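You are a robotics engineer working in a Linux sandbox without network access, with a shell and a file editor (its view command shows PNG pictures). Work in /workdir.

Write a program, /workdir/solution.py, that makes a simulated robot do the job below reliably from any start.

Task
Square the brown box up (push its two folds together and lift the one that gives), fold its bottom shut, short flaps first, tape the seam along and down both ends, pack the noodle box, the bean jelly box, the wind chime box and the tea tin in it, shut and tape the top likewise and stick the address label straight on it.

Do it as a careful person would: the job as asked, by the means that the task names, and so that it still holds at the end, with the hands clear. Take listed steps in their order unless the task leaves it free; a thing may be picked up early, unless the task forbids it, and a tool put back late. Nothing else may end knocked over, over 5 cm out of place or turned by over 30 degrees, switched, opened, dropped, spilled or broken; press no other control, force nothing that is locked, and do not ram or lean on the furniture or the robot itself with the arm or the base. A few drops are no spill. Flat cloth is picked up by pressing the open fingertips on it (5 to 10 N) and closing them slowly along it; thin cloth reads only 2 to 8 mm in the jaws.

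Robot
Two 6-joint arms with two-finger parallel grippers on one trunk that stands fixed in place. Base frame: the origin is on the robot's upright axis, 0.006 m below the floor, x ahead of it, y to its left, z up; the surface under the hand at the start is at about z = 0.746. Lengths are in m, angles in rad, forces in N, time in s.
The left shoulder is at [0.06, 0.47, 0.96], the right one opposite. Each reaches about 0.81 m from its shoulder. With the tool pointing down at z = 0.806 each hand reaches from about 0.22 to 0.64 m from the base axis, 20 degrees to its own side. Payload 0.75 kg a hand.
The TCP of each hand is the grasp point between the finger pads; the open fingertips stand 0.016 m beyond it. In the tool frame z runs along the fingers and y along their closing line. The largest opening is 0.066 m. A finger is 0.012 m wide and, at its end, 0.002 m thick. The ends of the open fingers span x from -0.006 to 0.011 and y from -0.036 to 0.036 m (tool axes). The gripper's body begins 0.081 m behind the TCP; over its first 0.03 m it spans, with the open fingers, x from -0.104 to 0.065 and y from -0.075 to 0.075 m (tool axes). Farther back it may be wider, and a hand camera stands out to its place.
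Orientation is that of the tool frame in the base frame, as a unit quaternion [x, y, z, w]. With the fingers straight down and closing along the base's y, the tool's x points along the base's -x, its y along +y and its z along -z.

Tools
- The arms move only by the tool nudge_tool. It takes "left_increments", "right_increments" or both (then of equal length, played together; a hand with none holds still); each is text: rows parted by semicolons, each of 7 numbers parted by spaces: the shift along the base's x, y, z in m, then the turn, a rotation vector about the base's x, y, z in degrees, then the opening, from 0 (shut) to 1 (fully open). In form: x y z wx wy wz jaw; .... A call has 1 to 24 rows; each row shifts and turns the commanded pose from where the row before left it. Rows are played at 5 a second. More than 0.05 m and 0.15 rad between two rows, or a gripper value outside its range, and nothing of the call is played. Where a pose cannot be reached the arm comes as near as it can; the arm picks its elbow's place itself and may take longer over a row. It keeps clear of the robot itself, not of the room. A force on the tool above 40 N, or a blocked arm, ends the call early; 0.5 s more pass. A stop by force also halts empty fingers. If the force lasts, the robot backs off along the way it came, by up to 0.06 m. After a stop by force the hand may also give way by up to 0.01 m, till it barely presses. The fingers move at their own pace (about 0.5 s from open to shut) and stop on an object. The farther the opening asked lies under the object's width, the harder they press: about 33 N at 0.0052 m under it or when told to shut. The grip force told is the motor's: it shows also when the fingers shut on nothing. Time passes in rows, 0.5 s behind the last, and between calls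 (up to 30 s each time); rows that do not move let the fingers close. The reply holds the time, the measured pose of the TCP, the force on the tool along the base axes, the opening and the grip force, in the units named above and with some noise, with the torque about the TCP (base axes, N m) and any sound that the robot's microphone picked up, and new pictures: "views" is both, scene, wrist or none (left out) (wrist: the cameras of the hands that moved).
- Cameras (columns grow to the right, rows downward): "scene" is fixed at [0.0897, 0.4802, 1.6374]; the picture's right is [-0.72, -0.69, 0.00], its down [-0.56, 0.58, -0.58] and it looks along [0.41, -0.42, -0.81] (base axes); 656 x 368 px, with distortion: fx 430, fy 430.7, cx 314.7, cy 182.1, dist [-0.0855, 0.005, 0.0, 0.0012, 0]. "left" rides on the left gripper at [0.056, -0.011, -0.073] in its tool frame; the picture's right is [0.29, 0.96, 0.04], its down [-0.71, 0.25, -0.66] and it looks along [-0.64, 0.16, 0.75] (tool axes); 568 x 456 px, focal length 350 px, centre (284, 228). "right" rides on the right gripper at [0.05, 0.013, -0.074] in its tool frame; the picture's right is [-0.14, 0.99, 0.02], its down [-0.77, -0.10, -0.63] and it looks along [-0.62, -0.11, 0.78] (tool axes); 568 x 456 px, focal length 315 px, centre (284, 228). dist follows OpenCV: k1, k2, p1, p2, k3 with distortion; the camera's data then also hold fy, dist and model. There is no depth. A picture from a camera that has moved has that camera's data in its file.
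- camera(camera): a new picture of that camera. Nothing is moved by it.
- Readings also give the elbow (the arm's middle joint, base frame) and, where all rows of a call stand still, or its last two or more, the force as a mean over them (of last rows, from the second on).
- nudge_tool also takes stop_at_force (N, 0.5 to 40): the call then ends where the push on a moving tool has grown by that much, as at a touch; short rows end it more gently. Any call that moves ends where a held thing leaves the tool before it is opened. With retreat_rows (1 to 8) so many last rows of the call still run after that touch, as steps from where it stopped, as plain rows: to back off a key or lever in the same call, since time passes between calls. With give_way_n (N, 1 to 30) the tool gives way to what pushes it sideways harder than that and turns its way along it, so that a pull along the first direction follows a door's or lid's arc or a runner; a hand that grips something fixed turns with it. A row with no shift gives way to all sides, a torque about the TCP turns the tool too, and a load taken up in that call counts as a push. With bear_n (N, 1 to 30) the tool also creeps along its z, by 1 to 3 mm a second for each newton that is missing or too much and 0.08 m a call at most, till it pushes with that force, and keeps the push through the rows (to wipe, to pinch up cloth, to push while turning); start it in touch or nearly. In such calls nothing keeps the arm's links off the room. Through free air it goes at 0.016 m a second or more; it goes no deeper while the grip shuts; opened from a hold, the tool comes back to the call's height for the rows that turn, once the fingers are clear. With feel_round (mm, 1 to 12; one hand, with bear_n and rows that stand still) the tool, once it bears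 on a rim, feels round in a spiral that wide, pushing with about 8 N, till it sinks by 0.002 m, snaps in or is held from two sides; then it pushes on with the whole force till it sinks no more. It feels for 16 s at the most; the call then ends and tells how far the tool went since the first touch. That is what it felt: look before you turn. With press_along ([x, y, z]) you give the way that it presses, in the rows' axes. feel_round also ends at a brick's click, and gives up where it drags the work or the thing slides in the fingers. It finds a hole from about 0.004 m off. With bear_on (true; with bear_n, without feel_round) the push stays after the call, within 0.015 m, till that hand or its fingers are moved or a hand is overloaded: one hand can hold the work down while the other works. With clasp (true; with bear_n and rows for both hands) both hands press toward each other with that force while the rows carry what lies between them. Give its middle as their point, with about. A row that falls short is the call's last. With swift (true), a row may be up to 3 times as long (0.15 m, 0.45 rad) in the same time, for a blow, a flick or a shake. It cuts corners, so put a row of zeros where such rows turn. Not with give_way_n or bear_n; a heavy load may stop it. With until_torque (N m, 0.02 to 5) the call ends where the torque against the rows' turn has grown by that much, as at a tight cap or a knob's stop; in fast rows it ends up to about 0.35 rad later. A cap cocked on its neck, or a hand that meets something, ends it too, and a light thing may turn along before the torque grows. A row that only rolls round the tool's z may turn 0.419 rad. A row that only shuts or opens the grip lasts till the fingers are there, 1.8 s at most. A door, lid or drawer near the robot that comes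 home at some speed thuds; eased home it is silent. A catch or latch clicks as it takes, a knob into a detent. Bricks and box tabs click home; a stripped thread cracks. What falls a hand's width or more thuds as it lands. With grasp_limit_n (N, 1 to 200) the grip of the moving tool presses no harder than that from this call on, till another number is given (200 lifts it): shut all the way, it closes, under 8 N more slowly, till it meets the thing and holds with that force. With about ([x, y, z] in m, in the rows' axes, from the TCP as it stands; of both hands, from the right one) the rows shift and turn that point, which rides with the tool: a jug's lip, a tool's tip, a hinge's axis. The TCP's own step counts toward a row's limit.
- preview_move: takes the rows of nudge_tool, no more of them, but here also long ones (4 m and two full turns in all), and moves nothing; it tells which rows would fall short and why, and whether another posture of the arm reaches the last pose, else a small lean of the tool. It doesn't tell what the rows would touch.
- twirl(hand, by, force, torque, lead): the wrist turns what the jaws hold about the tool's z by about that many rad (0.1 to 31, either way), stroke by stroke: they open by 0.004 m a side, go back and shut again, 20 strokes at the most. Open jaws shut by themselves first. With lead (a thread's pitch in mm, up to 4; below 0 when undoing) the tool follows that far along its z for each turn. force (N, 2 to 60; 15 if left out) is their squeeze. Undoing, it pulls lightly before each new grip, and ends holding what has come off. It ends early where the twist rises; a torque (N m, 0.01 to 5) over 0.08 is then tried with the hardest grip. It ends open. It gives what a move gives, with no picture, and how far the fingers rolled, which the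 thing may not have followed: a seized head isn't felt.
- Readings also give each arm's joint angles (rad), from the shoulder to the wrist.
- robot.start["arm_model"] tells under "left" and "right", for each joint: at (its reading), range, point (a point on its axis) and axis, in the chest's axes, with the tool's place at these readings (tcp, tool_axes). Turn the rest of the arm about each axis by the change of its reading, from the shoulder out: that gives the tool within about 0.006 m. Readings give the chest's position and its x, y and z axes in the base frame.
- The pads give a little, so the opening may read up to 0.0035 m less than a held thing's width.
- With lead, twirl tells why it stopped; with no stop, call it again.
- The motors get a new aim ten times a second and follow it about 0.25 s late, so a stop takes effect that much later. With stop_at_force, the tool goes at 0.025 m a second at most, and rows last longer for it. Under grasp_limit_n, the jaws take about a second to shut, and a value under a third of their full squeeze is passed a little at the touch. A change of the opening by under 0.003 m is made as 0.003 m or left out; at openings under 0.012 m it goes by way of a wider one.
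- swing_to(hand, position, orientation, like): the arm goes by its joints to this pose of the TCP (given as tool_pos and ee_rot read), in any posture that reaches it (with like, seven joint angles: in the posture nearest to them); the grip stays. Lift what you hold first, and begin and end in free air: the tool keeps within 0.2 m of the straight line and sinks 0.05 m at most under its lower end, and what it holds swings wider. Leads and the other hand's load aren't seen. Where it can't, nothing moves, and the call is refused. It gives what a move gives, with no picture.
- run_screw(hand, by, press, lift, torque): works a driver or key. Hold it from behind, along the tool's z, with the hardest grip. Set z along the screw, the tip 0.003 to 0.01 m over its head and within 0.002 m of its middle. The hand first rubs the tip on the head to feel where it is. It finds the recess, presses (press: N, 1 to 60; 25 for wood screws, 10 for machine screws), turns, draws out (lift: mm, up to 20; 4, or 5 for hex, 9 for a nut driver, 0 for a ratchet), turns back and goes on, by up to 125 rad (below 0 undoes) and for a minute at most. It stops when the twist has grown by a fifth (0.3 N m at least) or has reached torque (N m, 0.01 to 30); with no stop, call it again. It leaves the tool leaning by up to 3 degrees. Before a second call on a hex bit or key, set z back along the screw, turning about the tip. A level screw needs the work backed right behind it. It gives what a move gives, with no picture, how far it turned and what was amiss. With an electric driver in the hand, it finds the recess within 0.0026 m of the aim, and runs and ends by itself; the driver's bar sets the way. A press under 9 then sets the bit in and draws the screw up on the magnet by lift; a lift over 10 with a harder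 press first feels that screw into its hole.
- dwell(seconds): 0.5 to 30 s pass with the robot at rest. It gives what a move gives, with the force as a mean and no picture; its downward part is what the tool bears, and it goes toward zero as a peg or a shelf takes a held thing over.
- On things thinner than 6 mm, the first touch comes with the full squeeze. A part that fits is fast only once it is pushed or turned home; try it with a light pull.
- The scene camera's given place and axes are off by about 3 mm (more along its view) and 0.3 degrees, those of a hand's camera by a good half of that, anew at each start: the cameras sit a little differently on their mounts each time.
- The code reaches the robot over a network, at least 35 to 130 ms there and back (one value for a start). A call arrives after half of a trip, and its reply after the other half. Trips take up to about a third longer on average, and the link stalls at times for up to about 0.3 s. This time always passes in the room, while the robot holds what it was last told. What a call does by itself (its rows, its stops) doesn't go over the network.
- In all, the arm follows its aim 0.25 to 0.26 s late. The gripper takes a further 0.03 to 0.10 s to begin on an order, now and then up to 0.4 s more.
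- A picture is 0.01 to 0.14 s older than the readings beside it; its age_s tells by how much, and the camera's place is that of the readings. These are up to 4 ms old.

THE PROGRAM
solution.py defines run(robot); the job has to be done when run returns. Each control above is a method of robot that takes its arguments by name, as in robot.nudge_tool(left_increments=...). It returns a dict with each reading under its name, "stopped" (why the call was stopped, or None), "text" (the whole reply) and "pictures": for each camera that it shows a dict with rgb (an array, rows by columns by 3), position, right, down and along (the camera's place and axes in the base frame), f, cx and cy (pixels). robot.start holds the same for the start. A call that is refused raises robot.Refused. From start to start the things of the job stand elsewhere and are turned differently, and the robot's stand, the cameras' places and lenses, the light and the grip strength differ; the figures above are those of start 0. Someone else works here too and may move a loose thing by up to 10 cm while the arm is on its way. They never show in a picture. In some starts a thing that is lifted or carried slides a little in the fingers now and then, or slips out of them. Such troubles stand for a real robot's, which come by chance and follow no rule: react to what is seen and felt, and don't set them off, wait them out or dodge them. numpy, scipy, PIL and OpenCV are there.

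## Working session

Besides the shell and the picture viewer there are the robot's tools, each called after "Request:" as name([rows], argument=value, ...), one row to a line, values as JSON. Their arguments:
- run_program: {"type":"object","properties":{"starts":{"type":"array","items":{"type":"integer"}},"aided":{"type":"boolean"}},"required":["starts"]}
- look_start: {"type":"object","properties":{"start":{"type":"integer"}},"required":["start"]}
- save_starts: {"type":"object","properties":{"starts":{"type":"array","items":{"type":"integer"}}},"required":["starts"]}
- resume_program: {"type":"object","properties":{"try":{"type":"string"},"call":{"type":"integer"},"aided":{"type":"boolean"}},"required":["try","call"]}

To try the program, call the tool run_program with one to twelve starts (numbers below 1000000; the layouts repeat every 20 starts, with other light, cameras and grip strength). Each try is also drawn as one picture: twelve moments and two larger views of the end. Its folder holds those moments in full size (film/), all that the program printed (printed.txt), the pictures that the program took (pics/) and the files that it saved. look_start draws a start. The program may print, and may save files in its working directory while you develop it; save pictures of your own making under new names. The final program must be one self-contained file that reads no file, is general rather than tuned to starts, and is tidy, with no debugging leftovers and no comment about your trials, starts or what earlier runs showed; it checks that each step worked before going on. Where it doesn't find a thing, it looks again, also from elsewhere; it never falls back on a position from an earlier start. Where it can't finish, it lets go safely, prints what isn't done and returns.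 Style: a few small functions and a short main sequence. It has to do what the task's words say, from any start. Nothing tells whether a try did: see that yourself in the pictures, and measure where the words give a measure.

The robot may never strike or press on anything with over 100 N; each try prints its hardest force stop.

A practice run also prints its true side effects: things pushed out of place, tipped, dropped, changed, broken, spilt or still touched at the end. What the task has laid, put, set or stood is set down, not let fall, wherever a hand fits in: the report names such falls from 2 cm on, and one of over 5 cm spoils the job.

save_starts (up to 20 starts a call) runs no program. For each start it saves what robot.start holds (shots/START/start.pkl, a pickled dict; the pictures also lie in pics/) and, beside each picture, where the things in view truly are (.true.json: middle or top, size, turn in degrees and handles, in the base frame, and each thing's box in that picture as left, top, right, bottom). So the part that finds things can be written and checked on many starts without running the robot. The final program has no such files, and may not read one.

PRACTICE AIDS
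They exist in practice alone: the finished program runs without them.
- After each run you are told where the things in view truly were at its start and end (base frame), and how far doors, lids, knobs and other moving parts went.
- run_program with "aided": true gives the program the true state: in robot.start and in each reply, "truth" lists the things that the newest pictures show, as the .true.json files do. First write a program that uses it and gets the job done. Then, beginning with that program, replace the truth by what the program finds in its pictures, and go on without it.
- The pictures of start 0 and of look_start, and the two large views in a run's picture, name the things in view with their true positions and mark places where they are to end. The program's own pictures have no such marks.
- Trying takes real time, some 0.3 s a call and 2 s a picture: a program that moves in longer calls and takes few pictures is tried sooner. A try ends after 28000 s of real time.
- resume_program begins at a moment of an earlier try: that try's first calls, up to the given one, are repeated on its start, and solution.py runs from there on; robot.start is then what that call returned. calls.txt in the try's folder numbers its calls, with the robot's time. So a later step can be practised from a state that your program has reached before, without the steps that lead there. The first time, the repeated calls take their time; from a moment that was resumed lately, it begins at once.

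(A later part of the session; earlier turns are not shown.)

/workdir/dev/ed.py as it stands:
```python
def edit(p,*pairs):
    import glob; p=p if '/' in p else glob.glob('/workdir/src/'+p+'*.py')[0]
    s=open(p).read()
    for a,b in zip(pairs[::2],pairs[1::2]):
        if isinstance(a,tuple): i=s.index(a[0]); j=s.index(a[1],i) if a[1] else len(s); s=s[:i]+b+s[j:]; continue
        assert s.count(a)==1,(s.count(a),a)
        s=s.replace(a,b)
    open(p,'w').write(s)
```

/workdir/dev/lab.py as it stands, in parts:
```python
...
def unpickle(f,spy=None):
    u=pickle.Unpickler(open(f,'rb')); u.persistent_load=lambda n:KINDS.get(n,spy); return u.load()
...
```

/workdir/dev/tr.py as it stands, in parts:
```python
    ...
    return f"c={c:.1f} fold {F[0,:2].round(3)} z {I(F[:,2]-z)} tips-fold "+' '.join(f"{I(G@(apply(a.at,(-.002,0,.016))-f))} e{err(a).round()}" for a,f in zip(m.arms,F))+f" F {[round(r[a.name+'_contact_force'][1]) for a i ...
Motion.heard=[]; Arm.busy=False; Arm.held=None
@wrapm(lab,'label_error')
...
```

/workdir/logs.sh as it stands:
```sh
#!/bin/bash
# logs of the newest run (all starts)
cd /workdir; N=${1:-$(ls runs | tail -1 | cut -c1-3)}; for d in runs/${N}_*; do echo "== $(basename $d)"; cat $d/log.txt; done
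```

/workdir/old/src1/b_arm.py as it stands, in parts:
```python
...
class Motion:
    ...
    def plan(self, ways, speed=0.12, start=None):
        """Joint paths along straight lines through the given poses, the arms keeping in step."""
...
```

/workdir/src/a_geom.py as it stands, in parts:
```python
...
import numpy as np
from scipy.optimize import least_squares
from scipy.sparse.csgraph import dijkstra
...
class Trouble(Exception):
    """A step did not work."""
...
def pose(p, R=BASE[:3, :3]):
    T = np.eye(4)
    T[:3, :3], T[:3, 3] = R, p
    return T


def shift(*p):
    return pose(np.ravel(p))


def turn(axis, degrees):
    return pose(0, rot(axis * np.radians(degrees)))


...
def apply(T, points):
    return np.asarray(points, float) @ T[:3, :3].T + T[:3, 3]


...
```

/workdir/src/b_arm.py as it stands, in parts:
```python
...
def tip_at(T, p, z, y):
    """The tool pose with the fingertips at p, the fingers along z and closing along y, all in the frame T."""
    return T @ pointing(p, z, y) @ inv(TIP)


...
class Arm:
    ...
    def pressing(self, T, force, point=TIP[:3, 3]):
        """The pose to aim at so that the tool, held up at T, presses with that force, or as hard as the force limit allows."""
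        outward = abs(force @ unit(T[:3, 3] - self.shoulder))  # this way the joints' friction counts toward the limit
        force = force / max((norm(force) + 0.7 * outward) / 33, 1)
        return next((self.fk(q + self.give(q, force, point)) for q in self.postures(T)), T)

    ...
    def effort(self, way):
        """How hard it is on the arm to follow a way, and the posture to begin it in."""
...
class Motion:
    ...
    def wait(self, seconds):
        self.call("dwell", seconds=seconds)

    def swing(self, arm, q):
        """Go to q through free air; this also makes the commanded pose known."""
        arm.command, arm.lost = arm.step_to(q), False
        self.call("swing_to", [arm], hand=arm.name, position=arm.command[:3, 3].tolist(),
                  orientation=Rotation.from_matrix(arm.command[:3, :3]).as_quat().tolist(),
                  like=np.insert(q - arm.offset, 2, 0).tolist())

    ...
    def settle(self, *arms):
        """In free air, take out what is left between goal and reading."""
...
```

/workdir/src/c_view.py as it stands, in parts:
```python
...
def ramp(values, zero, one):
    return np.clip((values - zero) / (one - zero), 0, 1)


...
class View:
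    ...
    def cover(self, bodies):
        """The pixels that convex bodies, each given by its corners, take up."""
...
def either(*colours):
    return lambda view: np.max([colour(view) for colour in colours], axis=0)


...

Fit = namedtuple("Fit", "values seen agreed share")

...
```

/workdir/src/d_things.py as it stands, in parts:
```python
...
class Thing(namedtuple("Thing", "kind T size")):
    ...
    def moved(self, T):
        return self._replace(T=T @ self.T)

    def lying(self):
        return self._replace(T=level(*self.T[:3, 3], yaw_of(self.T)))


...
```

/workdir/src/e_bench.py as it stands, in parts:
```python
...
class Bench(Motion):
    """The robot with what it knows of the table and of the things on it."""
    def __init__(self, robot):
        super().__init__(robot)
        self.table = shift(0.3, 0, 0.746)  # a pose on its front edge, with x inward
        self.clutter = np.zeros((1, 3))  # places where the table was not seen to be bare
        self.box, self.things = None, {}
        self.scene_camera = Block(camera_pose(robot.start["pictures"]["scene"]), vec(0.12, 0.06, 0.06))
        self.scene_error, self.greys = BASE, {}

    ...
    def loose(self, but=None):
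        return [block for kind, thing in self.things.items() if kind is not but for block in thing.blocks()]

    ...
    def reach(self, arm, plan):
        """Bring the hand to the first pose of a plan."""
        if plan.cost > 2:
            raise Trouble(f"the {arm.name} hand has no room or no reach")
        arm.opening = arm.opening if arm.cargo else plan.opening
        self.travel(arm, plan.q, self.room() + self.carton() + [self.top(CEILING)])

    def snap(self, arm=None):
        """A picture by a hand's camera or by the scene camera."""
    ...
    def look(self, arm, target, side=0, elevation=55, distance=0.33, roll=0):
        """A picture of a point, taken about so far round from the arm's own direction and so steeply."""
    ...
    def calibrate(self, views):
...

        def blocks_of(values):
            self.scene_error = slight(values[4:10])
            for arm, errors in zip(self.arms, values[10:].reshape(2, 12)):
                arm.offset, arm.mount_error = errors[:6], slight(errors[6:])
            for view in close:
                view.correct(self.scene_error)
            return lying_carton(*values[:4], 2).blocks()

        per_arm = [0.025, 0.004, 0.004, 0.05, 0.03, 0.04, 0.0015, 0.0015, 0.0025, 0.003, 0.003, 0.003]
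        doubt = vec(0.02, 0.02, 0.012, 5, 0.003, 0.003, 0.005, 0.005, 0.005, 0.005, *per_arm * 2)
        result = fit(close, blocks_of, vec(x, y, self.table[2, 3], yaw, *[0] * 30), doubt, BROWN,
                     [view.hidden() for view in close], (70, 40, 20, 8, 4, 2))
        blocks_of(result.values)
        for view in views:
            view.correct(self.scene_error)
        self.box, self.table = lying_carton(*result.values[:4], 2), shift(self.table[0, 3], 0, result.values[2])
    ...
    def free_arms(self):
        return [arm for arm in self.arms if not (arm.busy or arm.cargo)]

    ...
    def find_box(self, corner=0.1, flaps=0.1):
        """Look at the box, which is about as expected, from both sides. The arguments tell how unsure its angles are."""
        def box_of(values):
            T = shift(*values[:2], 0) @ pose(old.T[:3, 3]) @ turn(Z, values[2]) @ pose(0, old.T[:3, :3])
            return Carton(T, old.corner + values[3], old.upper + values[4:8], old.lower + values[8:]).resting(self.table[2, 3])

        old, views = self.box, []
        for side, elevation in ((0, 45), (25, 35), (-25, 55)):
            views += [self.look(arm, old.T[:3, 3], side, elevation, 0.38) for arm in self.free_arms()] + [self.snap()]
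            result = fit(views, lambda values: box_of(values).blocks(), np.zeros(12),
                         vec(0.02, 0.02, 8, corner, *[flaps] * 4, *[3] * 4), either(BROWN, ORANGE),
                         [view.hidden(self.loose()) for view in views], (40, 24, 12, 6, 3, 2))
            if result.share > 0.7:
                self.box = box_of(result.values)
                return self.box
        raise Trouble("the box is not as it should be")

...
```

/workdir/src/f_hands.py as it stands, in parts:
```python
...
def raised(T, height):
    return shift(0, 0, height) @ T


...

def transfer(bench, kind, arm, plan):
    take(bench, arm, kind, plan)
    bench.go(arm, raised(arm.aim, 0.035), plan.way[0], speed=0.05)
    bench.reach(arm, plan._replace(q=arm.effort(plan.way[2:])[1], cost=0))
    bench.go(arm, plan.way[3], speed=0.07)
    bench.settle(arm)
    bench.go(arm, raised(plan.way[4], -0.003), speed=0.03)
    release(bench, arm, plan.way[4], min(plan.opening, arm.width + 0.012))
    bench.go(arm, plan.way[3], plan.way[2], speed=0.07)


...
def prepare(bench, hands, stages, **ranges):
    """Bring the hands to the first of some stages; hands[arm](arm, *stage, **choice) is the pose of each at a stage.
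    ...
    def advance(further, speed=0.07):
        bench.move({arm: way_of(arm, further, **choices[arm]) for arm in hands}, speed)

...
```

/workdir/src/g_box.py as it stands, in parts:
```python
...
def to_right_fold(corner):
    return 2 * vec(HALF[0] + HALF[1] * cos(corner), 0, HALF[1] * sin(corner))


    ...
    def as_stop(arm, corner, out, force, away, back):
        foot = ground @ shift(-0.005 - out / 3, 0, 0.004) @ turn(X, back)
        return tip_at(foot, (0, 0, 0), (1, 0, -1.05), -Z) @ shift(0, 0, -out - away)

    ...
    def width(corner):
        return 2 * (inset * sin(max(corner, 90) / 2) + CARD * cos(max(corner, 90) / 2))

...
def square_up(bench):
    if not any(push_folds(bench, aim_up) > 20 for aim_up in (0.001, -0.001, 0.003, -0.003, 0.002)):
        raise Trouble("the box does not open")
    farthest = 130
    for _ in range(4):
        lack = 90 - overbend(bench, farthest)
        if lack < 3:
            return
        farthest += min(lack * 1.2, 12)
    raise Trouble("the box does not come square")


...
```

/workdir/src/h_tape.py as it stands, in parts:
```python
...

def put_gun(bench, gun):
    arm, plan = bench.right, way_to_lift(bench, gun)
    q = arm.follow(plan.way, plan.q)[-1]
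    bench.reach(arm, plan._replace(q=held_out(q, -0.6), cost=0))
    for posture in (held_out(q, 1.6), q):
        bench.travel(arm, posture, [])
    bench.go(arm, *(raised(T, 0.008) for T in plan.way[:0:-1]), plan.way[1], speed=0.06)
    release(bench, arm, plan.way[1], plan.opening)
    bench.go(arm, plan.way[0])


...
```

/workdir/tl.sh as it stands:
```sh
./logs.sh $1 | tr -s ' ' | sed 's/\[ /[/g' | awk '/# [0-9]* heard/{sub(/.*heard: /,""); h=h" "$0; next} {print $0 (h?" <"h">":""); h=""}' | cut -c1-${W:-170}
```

```bash
cd /workdir && W=200 ./tl.sh | grep -v '/7 '
```

```text
== 114_start5
 1/2 #114 c=2.0 fold [0.332 0.084] z [4.1 9.9] tips-fold [-6.3 14. 109.5] e[1. -2. -3.] [10.4 0.9 113.2] e[0. 1. 0.] F [13, 5] tilt -0.00
 2/2 #117 c=2.0 fold [0.332 0.084] z [4.1 9.9] tips-fold [-8.4 13.8 28.7] e[-0. -0. -1.] [10.6 -0.5 32. ] e[-1. 0. 2.] F [-4, 1] tilt -0.00
 1/2 #120 c=2.0 fold [0.332 0.084] z [4.1 9.9] tips-fold [-7.4 13.1 -3. ] e[-0. -2. -0.] [10.4 -1.9 0.4] e[-2. 0. 2.] F [-3, -5] tilt 0.00
 2/2 #123 c=2.0 fold [0.334 0.079] z [4.2 9.9] tips-fold [1.6 11.8 0.1] e[1. 0. -1.] [4.2 0.7 0.2] e[7. -20. 2.] F [16, -20] tilt 0.00
 1/2 #126 c=2.0 fold [0.334 0.085] z [4.4 39.9] tips-fold [1.5 10.2 0.1] e[-2. 9. -11.] [1.7 0.3 -0. ] e[6. -12. -1.] F [4, -10] tilt 0.00
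 2/2 #129 c=2.1 fold [0.337 0.083] z [7. 59.] tips-fold [2.8 10.7 0.5] e[0. 9. -10.] [-1.5 0.9 2.1] e[8. -12. 2.] F [1, -12] tilt 0.01
 1/1 #132 c=2.3 fold [0.337 0.082] z [8.2 66.4] tips-fold [2.6 10.4 -0.2] e[1. 12. -12.] [-1.3 1. 1.9] e[13. -19. 4.] F [16, -14] tilt 0.00
 1/1 #135 c=24.8 fold [0.337 0.08 ] z [9.5 68.5] tips-fold [3.1 10.7 -0.1] e[2. 13. -14.] [-0.7 0.5 1.4] e[15. -20. 6.] F [16, -19] tilt 0.00
 1/9 #138 c=30.6 fold [0.343 0.073] z [11.7 81.5] tips-fold [2.3 10.4 -0.4] e[1. 6. -6.] [0. 1. 1.9] e[8. -10. 1.] F [14, -6] tilt 0.01
 2/9 #141 c=37.9 fold [0.348 0.066] z [11.3 98.7] tips-fold [2.9 11.8 1.2] e[2. 6. -5.] [0.8 0.5 1.5] e[6. -7. 1.] F [14, -4] tilt 0.00
 3/9 #144 c=45.3 fold [0.355 0.057] z [12.7 113.6] tips-fold [2.5 11.3 -0.1] e[2. 5. -5.] [1.1 0.2 2. ] e[5. -5. 2.] F [14, -4] tilt -0.00
 4/9 #147 c=51.8 fold [0.362 0.047] z [12.6 126.1] tips-fold [2.2 10.9 0.3] e[2. 4. -4.] [0.8 0.1 1. ] e[4. -4. -0.] F [13, -3] tilt -0.00
 5/9 #150 c=57.8 fold [0.37 0.036] z [12.5 138.3] tips-fold [1.8 11.1 0.6] e[2. 4. -3.] [2.2 0.4 1.2] e[2. -4. -0.] F [11, -4] tilt 0.01
 6/9 #153 c=63.8 fold [0.38 0.025] z [11.8 147.2] tips-fold [1.7 11.7 0.1] e[2. 4. -4.] [1.7 0. 1.9] e[3. -2. -1.] F [11, -2] tilt 0.01
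 7/9 #156 c=70.3 fold [0.388 0.011] z [11.6 156. ] tips-fold [1.4 11.5 -0.3] e[1. 2. -4.] [2.3 0.2 2.8] e[2. -2. -0.] F [13, -3] tilt 0.01
 8/9 #159 c=77.4 fold [0.397 -0.003] z [12.2 162.5] tips-fold [0.9 11.2 -0.6] e[-0. 2. -4.] [3.5 0.2 2.8] e[3. -2. 0.] F [12, -2] tilt 0.01
 9/9 #162 c=83.0 fold [0.407 -0.017] z [13. 170.3] tips-fold [1.4 11.5 -1. ] e[0. 2. -4.] [2.8 1.5 0.8] e[3. -2. 2.] F [12, -4] tilt 0.01
 1/3 #166 c=61.5 fold [0.402 0.003] z [13.7 176. ] tips-fold [0.9 11.7 -0.2] e[1. 0. -3.] [2.6 1. -0.4] e[1. -1. -0.] F [-12, 1] tilt 0.01
 2/3 #169 c=30.2 fold [0.407 -0.003] z [3.8 85.2] tips-fold [-26.3 7.1 46.7] e[1. 0. -1.] [-59.7 13.3 124.9] e[0. 1. -1.] F [-12, 0] tilt -0.00
 3/3 #172 c=30.2 fold [0.407 -0.003] z [3.8 85.2] tips-fold [-25.5 6.4 122.1] e[0. -1. -0.] [-57.7 13.8 203.6] e[1. -0. 3.] F [-4, 1] tilt -0.00
 box [82] moved [-6. 4.] -4 c=31 [0 0 0 0] err [0. 0. 2.] -0.0 c=30 b[-0 0 0 0] t[-0 0 0 0]
CKPT push 114_start5 182 t=279
 1/3 #188 c=30.2 fold [0.407 -0.003] z [3.9 85.1] tips-fold [-161.3 5.1 146.5] e[0. -1. 0.] [12.1 5.1 42. ] e[-0. 1. 2.] F [-9, 1] tilt 0.00
 2/3 #191 c=30.2 fold [0.407 -0.003] z [3.9 85.2] tips-fold [-24. 4.5 17.5] e[-1. -1. 2.] [-12.4 4.9 10.1] e[-1. 1. 1.] F [11, -1] tilt 0.00
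 3/3 #194 c=30.2 fold [0.407 -0.003] z [3.9 85.2] tips-fold [-4. 5.5 1.6] e[0. -1. 0.] [-22.4 6. -6.2] e[1. -1. 1.] F [12, -1] tilt 0.00
 1/1 #197 c=29.2 fold [0.406 -0.003] z [4.4 81.7] tips-fold [-3.3 5.7 1.1] e[0. -1. 0.] [-23.9 4.5 -5.8] e[1. -2. -0.] F [11, -1] tilt 0.00
 1/1 #200 c=41.2 fold [0.406 -0.001] z [3.7 109.1] tips-fold [-2.2 5.4 1.7] e[0. -1. 0.] [-29.5 4.3 -2.2] e[1. 0. -0.] F [11, 1] tilt -0.00
 1/1 #203 c=52.8 fold [0.405 0.002] z [3.8 131.6] tips-fold [1.5 6. 1.4] e[1. -1. -0.] [-27.3 3.8 -3.7] e[-1. -3. -3.] F [11, 0] tilt 0.00
 1/1 #206 c=65.7 fold [0.405 0.002] z [4.2 149.8] tips-fold [1.1 5.7 -0.1] e[0. -1. -1.] [-24.6 3.3 -9. ] e[4. -8. 3.] F [9, -6] tilt -0.00
 1/1 #209 c=85.3 fold [0.406 0.002] z [3.8 163.3] tips-fold [0.8 4.8 -0.9] e[0. -1. -2.] [-13.9 3.5 -8.9] e[6. -3. 18.] F [8, -5] tilt -0.00
 1/1 #212 c=85.4 fold [0.406 0.002] z [3.9 163.2] tips-fold [-128.9 7. 136.4] e[2. -1. -3.] [-14.4 3.6 -8.8] e[6. -2. 18.] F [-10, -4] tilt -0.00
 1/1 #215 c=52.2 fold [0.371 0.11 ] z [4.4 130.2] tips-fold [-15.4 9.8 136.9] e[2. -1. -2.] [-17.1 3.4 12.2] e[2. 1. 7.] F [-10, -4] tilt -0.00
 1/1 #218 c=49.5 fold [0.363 0.138] z [3.8 126.2] tips-fold [13.7 8.8 137.4] e[2. -1. -2.] [-18.8 3.3 10. ] e[-0. 0. 3.] F [-11, -2] tilt 0.00
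 1/1 #221 c=46.2 fold [0.357 0.164] z [3.9 119.3] tips-fold [39.9 8. 137.4] e[2. -1. -2.] [-21.7 3.6 5.6] e[-0. -1. -1.] F [-10, -9] tilt 0.00
 1/1 #224 c=45.0 fold [0.355 0.18 ] z [4. 117.] tips-fold [56.3 6.1 137.3] e[2. -1. -2.] [-29.1 8.6 -4.5] e[2. -2. 1.] F [-10, -10] tilt 0.00
 1/6 #228 c=44.9 fold [0.356 0.181] z [3.9 119. ] tips-fold [56.6 5.2 137.3] e[2. -1. -2.] [-29.3 8.8 -4.4] e[-0. 1. -4.] F [-10, 2] tilt -0.00
 2/6 #231 c=34.9 fold [0.356 0.181] z [3.7 95.8] tips-fold [56.3 5. 137.6] e[2. -1. -2.] [-27.6 9. 34.1] e[-1. 1. -3.] F [-10, 9] tilt -0.00
 3/6 #234 c=34.9 fold [0.356 0.181] z [3.7 95.8] tips-fold [56.3 5. 137.6] e[2. -1. -2.] [-3.9 9.3 46.7] e[-1. 1. -1.] F [-10, 4] tilt -0.00
 4/6 #237 c=34.9 fold [0.356 0.181] z [3.7 95.8] tips-fold [56.3 5. 137.6] e[2. -1. -2.] [21.4 11.1 53.3] e[-0. 1. -1.] F [-10, 6] tilt -0.00
 5/6 #240 c=34.9 fold [0.356 0.181] z [3.7 95.8] tips-fold [56.3 5. 137.6] e[2. -1. -2.] [47.1 11.6 57. ] e[-1. 0. 1.] F [-11, 1] tilt -0.00
 6/6 #243 c=34.9 fold [0.356 0.181] z [3.7 95.7] tips-fold [38.5 3.7 137.8] e[2. -0. -2.] [82.6 12.5 93.1] e[-2. 1. -1.] F [-10, 1] tilt -0.00
 box [12, 9, 10] moved [0. 0.] 0 c=85 [0 0 0 0] err [39. -126. 35.] 1.6 c=35 b[-0 0 0 0] t[-0 0 1 0]
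FAIL Trouble('the box is not as it should be') overbend:92>find_tube:24>find_box:176
```

```bash
cd /workdir && python3 - <<'E'
import sys; sys.path.insert(0,'dev')
from ed import edit
edit('g',('    def as_stop','    def width'),'''    def as_stop(arm, corner, out, force, away, back):
        slope, height = (np.interp(corner, (58, 85), values) for values in ((46, 26), (0.004, 0.04)))
        lean = np.clip(corner, 70, 115)
        point = ground @ shift((height * cos(lean) - CARD) / sin(lean) - out / 3 - 0.002, 0, height) @ turn(X, back)
        return raised(tip_at(point, (0, 0, 0), (cos(slope), 0, -sin(slope)), -Z) @ shift(0, 0, -out - 0.7 * away), away)

    def on_fold(arm, corner, out, force, away, back):
        slope = np.interp(corner, (40, 90, 170), (52, 45, 85))
        upper_tip = to_right_fold(corner) + (-np.interp(corner, (45, 85), (0.04, inset)), 0, 2 * CARD)
        tool = tip_at(ground, upper_tip, (-cos(slope), 0, -sin(slope)), Z) @ shift(0, -width(corner) / 2, -out)
        push = vec(-np.interp(corner, (110, 125), (5, 2)), 0, -np.interp(corner, (50, 85, 112, 128), (0, 6, 14, 9)))
        return arm.pressing(tool, ground[:3, :3] @ push * force)

''',('    approach = [(first, 0.06','    advance = prepare(bench, {bench.left: as_stop'),'''    approach = [(first, 0.06, 0, 0.1), (first, 0.02, 0, 0), (first, 0, 0, 0)]
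    bend = [(corner, 0, 1, 0) for corner in np.linspace(first, 114, 8)[1:]]
    bend += [(corner, 0, 1, 0.15) for corner in np.linspace(114, farthest, 4)]
    unbend = [(corner, 0, 0.2, 0.15) for corner in np.linspace(farthest, 75, 6)] + [(75, 0.05, 0, 0.15)]
''')
E
```

```text
(no output)
```

Request:
resume_program(try="114_start5", call=182, aided=true)

```text
start 5: the program ran to its end; ended at 308 s after 22 calls; force stops 0; side effects: gift box right is still touched; gift box back is still touched; gift box left is still touched; picture: runs/115_start5/film.png
truly, at the start (base frame, m): brown box middle [0.371, -0.024, 0.744], turned -70.0 degrees; noodle box middle [0.457, 0.28, 0.758], turned 175.0 degrees; brown box inside top [0.329, -0.039, 0.826], turned -70.0 degrees; bean jelly box middle [0.356, 0.148, 0.757], turned -86.0 degrees; tea tin middle [0.279, -0.338, 0.776], turned -95.0 degrees; address label middle [0.564, 0.249, 0.818], turned -120.0 degrees; label feeder middle [0.586, 0.236, 0.78], turned -120.0 degrees; brown box back bottom flap middle [0.34, -0.205, 0.754], turned to 0.0 degrees (shut 90.0, open 0.0); brown box back wall middle [0.426, -0.174, 0.754], turned to 178.0 degrees (shut 90.0, open 0.0); brown box front bottom flap middle [0.285, -0.055, 0.744], turned to 0.0 degrees (shut 90.0, open 0.0); magazine bundle middle [0.512, 0.474, 0.759], turned -85.0 degrees; brown box left bottom flap middle [0.277, -0.021, 0.751], turned to 0.0 degrees (shut 90.0, open 0.0); brown box left wall middle [0.359, 0.009, 0.751], turned to 2.0 degrees (shut 90.0, open 0.0); brown box back top flap middle [0.512, -0.143, 0.754], turned to 0.0 degrees (shut 90.0, open 0.0); brown box front top flap middle [0.457, 0.007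, 0.744], turned to 0.0 degrees (shut 90.0, open 0.0); brown box left top flap middle [0.441, 0.039, 0.751], turned to 0.0 degrees (shut 90.0, open 0.0)
truly, at the end (base frame, m): brown box middle [0.439, -0.107, 0.754], turned -73.0 degrees; noodle box middle [0.457, 0.28, 0.758], turned 175.0 degrees; brown box inside top [0.398, -0.126, 0.836], turned -73.0 degrees; bean jelly box middle [0.341, 0.213, 0.757], turned -86.0 degrees; wind chime box middle [0.318, 0.316, 0.768], turned -117.0 degrees; tea tin middle [0.279, -0.338, 0.776], turned -95.0 degrees; address label middle [0.564, 0.249, 0.818], turned -120.0 degrees; brown box left wall middle [0.411, -0.014, 0.844], turned to 80.5 degrees (shut 90.0, open 0.0); brown box right wall middle [0.478, -0.237, 0.823], turned to 80.5 degrees (shut 90.0, open 0.0); brown box back wall middle [0.451, -0.145, 0.913], turned to 99.5 degrees (shut 90.0, open 0.0); brown box left top flap middle [0.495, 0.011, 0.844], turned to 0.1 degrees (shut 90.0, open 0.0); brown box right top flap middle [0.562, -0.212, 0.823], turned to -0.1 degrees (shut 90.0, open 0.0); brown box left bottom flap middle [0.328, -0.04, 0.844], turned to 0.1 degrees (shut 90.0, open 0.0); brown box right bottom flap middle [0.395, -0.262, 0.823], turned to -0.0 degrees (shut 90.0, open 0.0); brown box back top flap middle [0.538, -0.119, 0.913], turned to 0.1 degrees (shut 90.0, open 0.0); brown box back bottom flap middle [0.363, -0.171, 0.913], turned to 0.0 degrees (shut 90.0, open 0.0)
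truly, parts that move: brown box back bottom flap turns from 90 (shut) to 0 (open) degrees: 0 at the start, 0 to 0 on the way, 0 at the end; brown box back wall turns from 90 (shut) to 0 (open) degrees: 178 at the start, 96.9 to 178 on the way, 99.5 at the end; brown box front bottom flap turns from 90 (shut) to 0 (open) degrees: 0 at the start, 0 to 0.3 on the way, 0.3 at the end; brown box left bottom flap turns from 90 (shut) to 0 (open) degrees: 0 at the start, 0 to 0.1 on the way, 0.1 at the end; brown box left wall turns from 90 (shut) to 0 (open) degrees: 2 at the start, 2 to 83.1 on the way, 80.5 at the end; brown box back top flap turns from 90 (shut) to 0 (open) degrees: 0 at the start, 0 to 0.1 on the way, 0.1 at the end; brown box front top flap turns from 90 (shut) to 0 (open) degrees: 0 at the start, 0 to 0.7 on the way, 0.5 at the end; brown box left top flap turns from 90 (shut) to 0 (open) degrees: 0 at the start, 0 to 0.1 on the way, 0.1 at the end
```

```bash
cd /workdir && W=200 ./tl.sh | grep -v '/7 '
```

```text
== 115_start5
 1/3 #188 c=30.2 fold [0.407 -0.003] z [3.9 85.1] tips-fold [-113.9 5. 191.6] e[-0. -1. -3.] [12.1 5. 41.1] e[-1. 1. 1.] F [-11, 2] tilt 0.00
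 2/3 #191 c=30.2 fold [0.406 -0.003] z [3.9 85.1] tips-fold [-23.9 6.3 17. ] e[1. -1. 1.] [-12.7 6. 10.8] e[0. 2. 2.] F [8, -2] tilt 0.00
 3/3 #194 c=30.2 fold [0.406 -0.003] z [3.9 85.1] tips-fold [-4.3 5.1 -0. ] e[-0. -0. -2.] [-22.9 6.9 -6.1] e[2. -0. 1.] F [11, 0] tilt 0.00
 1/1 #197 c=40.7 fold [0.405 0.002] z [4.2 108.5] tips-fold [1.2 4.8 -0.3] e[-0. -0. -2.] [-32.5 4.6 -4.8] e[-0. -0. -2.] F [10, 0] tilt -0.00
 1/1 #200 c=51.4 fold [0.405 0.002] z [3.8 132.2] tips-fold [1. 4.8 0. ] e[-0. -0. -2.] [-29.9 4.1 -6.5] e[1. -2. -0.] F [12, 0] tilt -0.00
 1/1 #203 c=63.0 fold [0.406 0.003] z [9.2 147.6] tips-fold [1.6 5.6 0.3] e[0. 4. -7.] [-26.4 3.6 -8.4] e[2. -5. -0.] F [-6, -4] tilt 0.00
 # 204 stopped in row 3 (right hand): the held thing left the tool; the commanded pose is now the measured one
 ! 204 a move was cut short: stopped in row 3 (right hand): the held thing left the tool; the commanded pose is now the measured one
FAIL Blocked('a move was cut short: stopped in row 3 (right hand): the held thing left the tool; the commanded pose is now the measured one') overbend:92>advance:146>move:328>play:316>call:290
```

```bash
cd /workdir && python3 - <<'E'
import sys; sys.path.insert(0,'dev')
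from ed import edit
edit('g',('    def as_stop','    def on_fold(arm, corner, out, force, away'),'''    def as_stop(arm, corner, out, force, away, back):
        lean = min(corner, 114)
        slope, wall = np.clip(90 - lean, 26, 52), ground @ shift(0, 0, CARD) @ turn(Y, -lean)
        point = pose(apply(wall, (0.052, 0, CARD + 0.001)), ground[:3, :3]) @ turn(X, back)
        tool = tip_at(point, (0, 0, 0), (cos(slope), 0, -sin(slope)), -Z) @ shift(0, 0, -out - 0.7 * away)
        return arm.pressing(raised(tool, away), -wall[:3, 2] * 4 * force * ramp(corner, first, 85))

''','''        push = vec(-np.interp(corner, (110, 125), (5, 2)), 0, -np.interp(corner, (50, 85, 112, 128), (0, 6, 14, 9)))
''','''        push = -vec(np.interp(corner, (30, 80, 110, 125), (1, 6, 6, 2)), 0, np.interp(corner, (50, 85, 112, 128), (0, 6, 14, 9)))
''','''    for stage in bend:
        bench.right.opening = width(stage[0])
        advance([stage], 0.06)
    bench.wait(10)
    advance(unbend, 0.05)
''','''    for stage in bend + unbend:
        bench.right.opening = width(stage[0] if stage in bend else farthest)
        with suppress(Missed):  # the fold may leave the fingertips
            advance([stage], 0.06)
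        if stage == bend[-1]:
            bench.wait(10)
''')
edit('a','from functools','from contextlib import suppress\nfrom functools')
edit('b','''            kind = OutOfReach if "out of reach" in reply["text"] else Blocked
''','''            kind = Missed if "left the tool" in reply["text"] else OutOfReach if "out of reach" in reply["text"] else Blocked
''','''        rows = {arm: [] for arm in paths}
''','''        rows = {arm: [] for arm in paths}
        for arm, path in paths.items():
            if arm.lost:
                self.swing(arm, path[0])
''','''                if arm.lost:
                    self.swing(arm, path[0])
                return''','''                return''')
edit('f','''    if arm.lost:
        bench.swing(arm, arm.q)
''','')
E
```

```text
(no output)
```

Request:
resume_program(try="114_start5", call=182, aided=true)

```text
start 5: the program ran to its end; ended at 366 s after 77 calls; force stops 0; side effects: none; picture: runs/116_start5/film.png
truly, at the start (base frame, m): brown box middle [0.371, -0.024, 0.744], turned -70.0 degrees; noodle box middle [0.457, 0.28, 0.758], turned 175.0 degrees; brown box inside top [0.329, -0.039, 0.826], turned -70.0 degrees; bean jelly box middle [0.356, 0.148, 0.757], turned -86.0 degrees; tea tin middle [0.279, -0.338, 0.776], turned -95.0 degrees; address label middle [0.564, 0.249, 0.818], turned -120.0 degrees; label feeder middle [0.586, 0.236, 0.78], turned -120.0 degrees; brown box back bottom flap middle [0.34, -0.205, 0.754], turned to 0.0 degrees (shut 90.0, open 0.0); brown box back wall middle [0.426, -0.174, 0.754], turned to 178.0 degrees (shut 90.0, open 0.0); brown box front bottom flap middle [0.285, -0.055, 0.744], turned to 0.0 degrees (shut 90.0, open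 0.0); magazine bundle middle [0.512, 0.474, 0.759], turned -85.0 degrees; brown box left bottom flap middle [0.277, -0.021, 0.751], turned to 0.0 degrees (shut 90.0, open 0.0); brown box left wall middle [0.359, 0.009, 0.751], turned to 2.0 degrees (shut 90.0, open 0.0); brown box back top flap middle [0.512, -0.143, 0.754], turned to 0.0 degrees (shut 90.0, open 0.0); brown box front top flap middle [0.457, 0.007, 0.744], turned to 0.0 degrees (shut 90.0, open 0.0); brown box left top flap middle [0.441, 0.039, 0.751], turned to 0.0 degrees (shut 90.0, open 0.0)
truly, at the end (base frame, m): brown box middle [0.44, -0.113, 0.744], turned -73.0 degrees; noodle box middle [0.457, 0.28, 0.758], turned 175.0 degrees; bean jelly box middle [0.341, 0.213, 0.757], turned -86.0 degrees; wind chime box middle [0.318, 0.316, 0.768], turned -117.0 degrees; tea tin middle [0.279, -0.338, 0.776], turned -95.0 degrees; address label middle [0.564, 0.249, 0.818], turned -120.0 degrees; brown box back bottom flap middle [0.358, -0.155, 0.907], turned to 0.1 degrees (shut 90.0, open 0.0); brown box right bottom flap middle [0.394, -0.258, 0.825], turned to -0.0 degrees (shut 90.0, open 0.0); brown box back wall middle [0.445, -0.128, 0.907], turned to 95.8 degrees (shut 90.0, open 0.0); brown box left bottom flap middle [0.324, -0.035, 0.826], turned to -0.1 degrees (shut 90.0, open 0.0); brown box left wall middle [0.407, -0.009, 0.826], turned to 84.2 degrees (shut 90.0, open 0.0); brown box right wall middle [0.477, -0.232, 0.826], turned to 84.2 degrees (shut 90.0, open 0.0); brown box left top flap middle [0.491, 0.017, 0.826], turned to -0.1 degrees (shut 90.0, open 0.0); brown box back top flap middle [0.532, -0.101, 0.907], turned to 0.1 degrees (shut 90.0, open 0.0); brown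 box right top flap middle [0.561, -0.206, 0.825], turned to -0.1 degrees (shut 90.0, open 0.0); red tape gun middle [0.528, -0.408, 0.771], turned 50.0 degrees
truly, parts that move: brown box back bottom flap turns from 90 (shut) to 0 (open) degrees: 0 at the start, 0 to 0.1 on the way, 0.1 at the end; brown box back wall turns from 90 (shut) to 0 (open) degrees: 178 at the start, 45 to 178 on the way, 95.8 at the end; brown box front bottom flap turns from 90 (shut) to 0 (open) degrees: 0 at the start, 0 to 0.3 on the way, 0.2 at the end; brown box left bottom flap turns from 90 (shut) to 0 (open) degrees: 0 at the start, -0.1 to 0.1 on the way, -0.1 at the end; brown box left wall turns from 90 (shut) to 0 (open) degrees: 2 at the start, 2 to 135 on the way, 84.2 at the end; brown box back top flap turns from 90 (shut) to 0 (open) degrees: 0 at the start, 0 to 0.1 on the way, 0.1 at the end; brown box front top flap turns from 90 (shut) to 0 (open) degrees: 0 at the start, 0 to 0.5 on the way, 0.4 at the end; brown box left top flap turns from 90 (shut) to 0 (open) degrees: 0 at the start, -0.1 to 0.1 on the way, -0.1 at the end
```

```bash
cd /workdir && W=200 ./tl.sh | grep -v '/7 '
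```

```text
== 116_start5
 1/3 #188 c=30.2 fold [0.406 -0.003] z [3.9 85.2] tips-fold [-36.6 5.4 231.6] e[0. -1. -3.] [11.9 5.5 41.8] e[-0. 1. 1.] F [-15, 0] tilt 0.00
 2/3 #191 c=30.2 fold [0.407 -0.003] z [3.9 85.2] tips-fold [30.9 3.9 49.9] e[-1. -1. 2.] [-13.8 6.8 9.7] e[1. 3. 1.] F [13, 0] tilt -0.00
 3/3 #194 c=30.2 fold [0.407 -0.003] z [3.9 85.2] tips-fold [42.5 5.1 30.9] e[-0. -0. -2.] [-23.3 7.4 -6.1] e[2. 0. 1.] F [13, -2] tilt -0.00
 1/1 #197 c=39.3 fold [0.405 0.002] z [3.8 105.2] tips-fold [42.3 4.8 39.8] e[0. -2. 0.] [-29.7 6.1 -2.5] e[0. 1. -2.] F [-14, 1] tilt 0.00
 1/1 #200 c=48.7 fold [0.405 0.007] z [4.1 126.9] tips-fold [37.4 3.4 47.3] e[1. -1. 2.] [-28.8 5.3 -2.5] e[1. -1. -1.] F [-11, -1] tilt 0.00
 1/1 #203 c=60.4 fold [0.405 0.008] z [4.3 143.3] tips-fold [29. 3.5 55.2] e[2. -0. 5.] [-25.4 5. -6.2] e[2. -5. -2.] F [-3, -2] tilt -0.00
 1/1 #206 c=71.5 fold [0.404 0.008] z [4.4 155.6] tips-fold [17.3 6.4 55.6] e[4. 3. 2.] [-20.7 5.8 -8. ] e[7. -10. 1.] F [-4, -6] tilt 0.00
 1/1 #209 c=92.3 fold [0.407 -0.002] z [4.1 165.9] tips-fold [-4. 5.7 51.1] e[3. 4. -4.] [-10.2 5.1 -8.8] e[5. -2. 11.] F [-4, -3] tilt -0.00
 1/1 #212 c=107.6 fold [0.407 -0.006] z [4. 156.5] tips-fold [-17.1 5.6 50.9] e[2. 2. -4.] [-5.8 4. -7.9] e[4. -0. 10.] F [-8, -5] tilt -0.00
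 1/1 #215 c=124.1 fold [0.407 -0.013] z [7.1 137.8] tips-fold [-32.5 5.6 44.9] e[0. 1. -4.] [-0.8 3.8 -7.5] e[3. 2. 4.] F [-10, -7] tilt 0.00
 1/1 #218 c=124.6 fold [0.406 -0.011] z [3.9 135.6] tips-fold [-124.8 5.3 244.9] e[-1. -1. -1.] [3.1 4. -6.5] e[3. 3. 3.] F [-8, -6] tilt 0.00
 1/1 #221 c=129.1 fold [0.406 -0.011] z [4. 128.] tips-fold [-124.7 5.4 244.8] e[-1. -1. -1.] [3.9 3.8 -6. ] e[2. 2. -0.] F [-8, -8] tilt 0.00
 1/1 #224 c=132.1 fold [0.406 -0.011] z [3.7 122.4] tips-fold [-124.8 5.7 245. ] e[-1. -1. -1.] [2.1 5.4 -5.4] e[3. 2. 0.] F [-8, -8] tilt 0.00
 1/1 #227 c=135.0 fold [0.406 -0.005] z [3.9 117.1] tips-fold [-119.2 4.8 244.9] e[-1. -1. -1.] [1.9 5.4 -4.3] e[4. 3. 3.] F [-9, -9] tilt -0.00
 1/1 #231 c=131.1 fold [0.406 -0.003] z [3.7 124.2] tips-fold [-118.1 6.9 244.1] e[-1. -1. 0.] [-1.8 6.6 -4.8] e[3. 3. 0.] F [-4, 5] tilt -0.00
 1/1 #234 c=120.8 fold [0.405 -0.003] z [4. 141.5] tips-fold [-118.2 7. 243.9] e[-1. -1. 0.] [-3.4 5. -6. ] e[1. 3. 2.] F [-4, 9] tilt 0.00
 1/1 #237 c=110.4 fold [0.405 -0.003] z [3.8 153.8] tips-fold [-112.8 9.1 244.6] e[1. -1. -1.] [-4.5 4.4 -8.4] e[1. 3. 1.] F [8, 7] tilt 0.00
 1/1 #240 c=97.9 fold [0.405 -0.003] z [3.9 162.2] tips-fold [-104. 7.8 247.1] e[-0. -0. -2.] [-9.2 3.9 -10. ] e[1. 1. 1.] F [10, 4] tilt 0.00
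 1/1 #243 c=93.4 fold [0.405 -0.003] z [4.2 163.8] tips-fold [-94.3 8.5 247.5] e[0. 0. -2.] [7.1 2.6 -11.2] e[0. 2. -0.] F [10, 0] tilt 0.00
 1/1 #246 c=84.5 fold [0.405 -0.003] z [4. 163.4] tips-fold [-84.4 8. 246.8] e[1. 0. -2.] [7.7 2.9 -11.2] e[0. 3. 3.] F [9, -2] tilt 0.00
 1/1 #249 c=84.2 fold [0.405 -0.003] z [4.1 163.1] tips-fold [-128.4 9.8 268.8] e[2. -1. -2.] [44.8 3.8 21.3] e[1. 2. -2.] F [-9, 2] tilt -0.00
 box [83] moved [0. 0.] 1 c=84 [0 0 0 0] err [-0. 1. 1.] 0.2 c=84 b[-0 0 -0 0] t[-0 0 -0 0]
CKPT over 116_start5 259 t=366
```

```bash
cd /workdir && python3 - <<'E'
import sys; sys.path.insert(0,'dev')
from ed import edit
edit('g','''    farthest = 130
''','''    farthest = 158 - 0.7 * bench.box.corner
''','if lack < 3:','if lack < 4:')
edit('a','import least_squares','import differential_evolution, least_squares')
edit('c','''Fit = namedtuple''','''def rough_fit(views, blocks_of, limits, colour, hidden):
    """The values, within the limits to either side, at which blocks_of(values) covers most of the colour and least else."""
    def misfit(values):
        bodies = [block.corners for block in blocks_of(values)]
        return sum(loss[view.cover(bodies) > 0].sum() for view, loss in zip(views, losses))

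    losses = [(0.5 - colour(view)) * ~mask * (1 if view.arm else 3) for view, mask in zip(views, hidden)]
    return differential_evolution(misfit, list(zip(-limits, limits)), maxiter=30, popsize=4, polish=False, seed=0).x


Fit = namedtuple''')
edit('e',('        old, views = self.box, []','        raise Trouble("the box is not as'),'''        def blocks_of(values):
            return box_of(values).blocks()

        old, views, guess = self.box, [], np.zeros(12)
        doubt, colour = vec(0.02, 0.02, 8, corner, *[flaps] * 4, *[3] * 4), either(BROWN, ORANGE)
        for side, elevation in ((0, 45), (25, 35), (-25, 55)):
            views += [self.look(arm, box_of(guess).T[:3, 3], side, elevation, 0.38) for arm in self.free_arms()] + [self.snap()]
            hidden = [view.hidden(self.loose()) for view in views]
            if side:
                guess = rough_fit(views, blocks_of, doubt * (8, 8, 5, 4, 8, 8, 8, 8, 1, 1, 1, 1), colour, hidden)
            result = fit(views, blocks_of, guess, doubt, colour, hidden, (40, 24, 12, 6, 3, 2))
            if result.share > 0.7:
                self.box = box_of(result.values)
                return self.box
'''
,'''        self.box, self.things = None, {}
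''','''        self.box, self.things = None, {}
        self.pushed_aside = BASE  # how the tape gun has been moved from its place
''')
edit('f','''    bench.go(arm, raised(arm.aim, 0.035), plan.way[0], speed=0.05)
    bench.reach(arm, plan._replace(q=arm.effort(plan.way[2:])[1], cost=0))
    bench.go(arm, plan.way[3], speed=0.07)
    bench.settle(arm)
''','''    if kind is GUN:
        bench.pushed_aside = plan.way[4] @ inv(plan.way[1]) @ bench.pushed_aside
    else:
        bench.go(arm, raised(arm.aim, 0.035), plan.way[0], speed=0.05)
        bench.reach(arm, plan._replace(q=arm.effort(plan.way[2:])[1], cost=0))
        bench.go(arm, plan.way[3], speed=0.07)
        bench.settle(arm)
''','''def transfer(bench, kind, arm, plan):
''','''def transfer(bench, kind, arm, plan):
    """Lift a thing over to another place; the heavy gun is slid there."""
''')
edit('h','''    put_gun(bench, gun)
''','''    put_gun(bench, gun.moved(inv(bench.pushed_aside)).lying())
    bench.pushed_aside = BASE
''')
edit('dev/tr.py','Motion.heard=[];','Motion.heard=[]; Bench.pushed_aside=BASE;')
E
cat > tmp/t.py <<'E'
import sys,time; sys.path.insert(0,'/workdir/dev')
from data import *
for f in sorted(glob.glob('runs/109_start[14]/fit_*box.pkl'))[1::2]+sorted(glob.glob('runs/114*/fit_*box.pkl'))[-1:]:
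    r,views,blocks,b=unpickle(f); it=itertools.cycle(views); b.look=lambda *a:next(it); b.snap=lambda:next(it); t=time.time(); o=b.box
    b.find_box(corner=15); print(f,len(views),(b.box.T-o.T)[:2,3],b.box.corner,time.time()-t)
E
python3 tmp/t.py
```

```text
runs/109_start1/fit_140_box.pkl 9 [-0.006  0.124] 34.534883826717625 6.808288335800171
runs/109_start4/fit_140_box.pkl 9 [0.009 0.124] 34.810141003465304 5.8366217613220215
runs/114_start5/fit_267_box.pkl 9 [-0.039  0.126] 35.12415223279102 5.104282855987549
```

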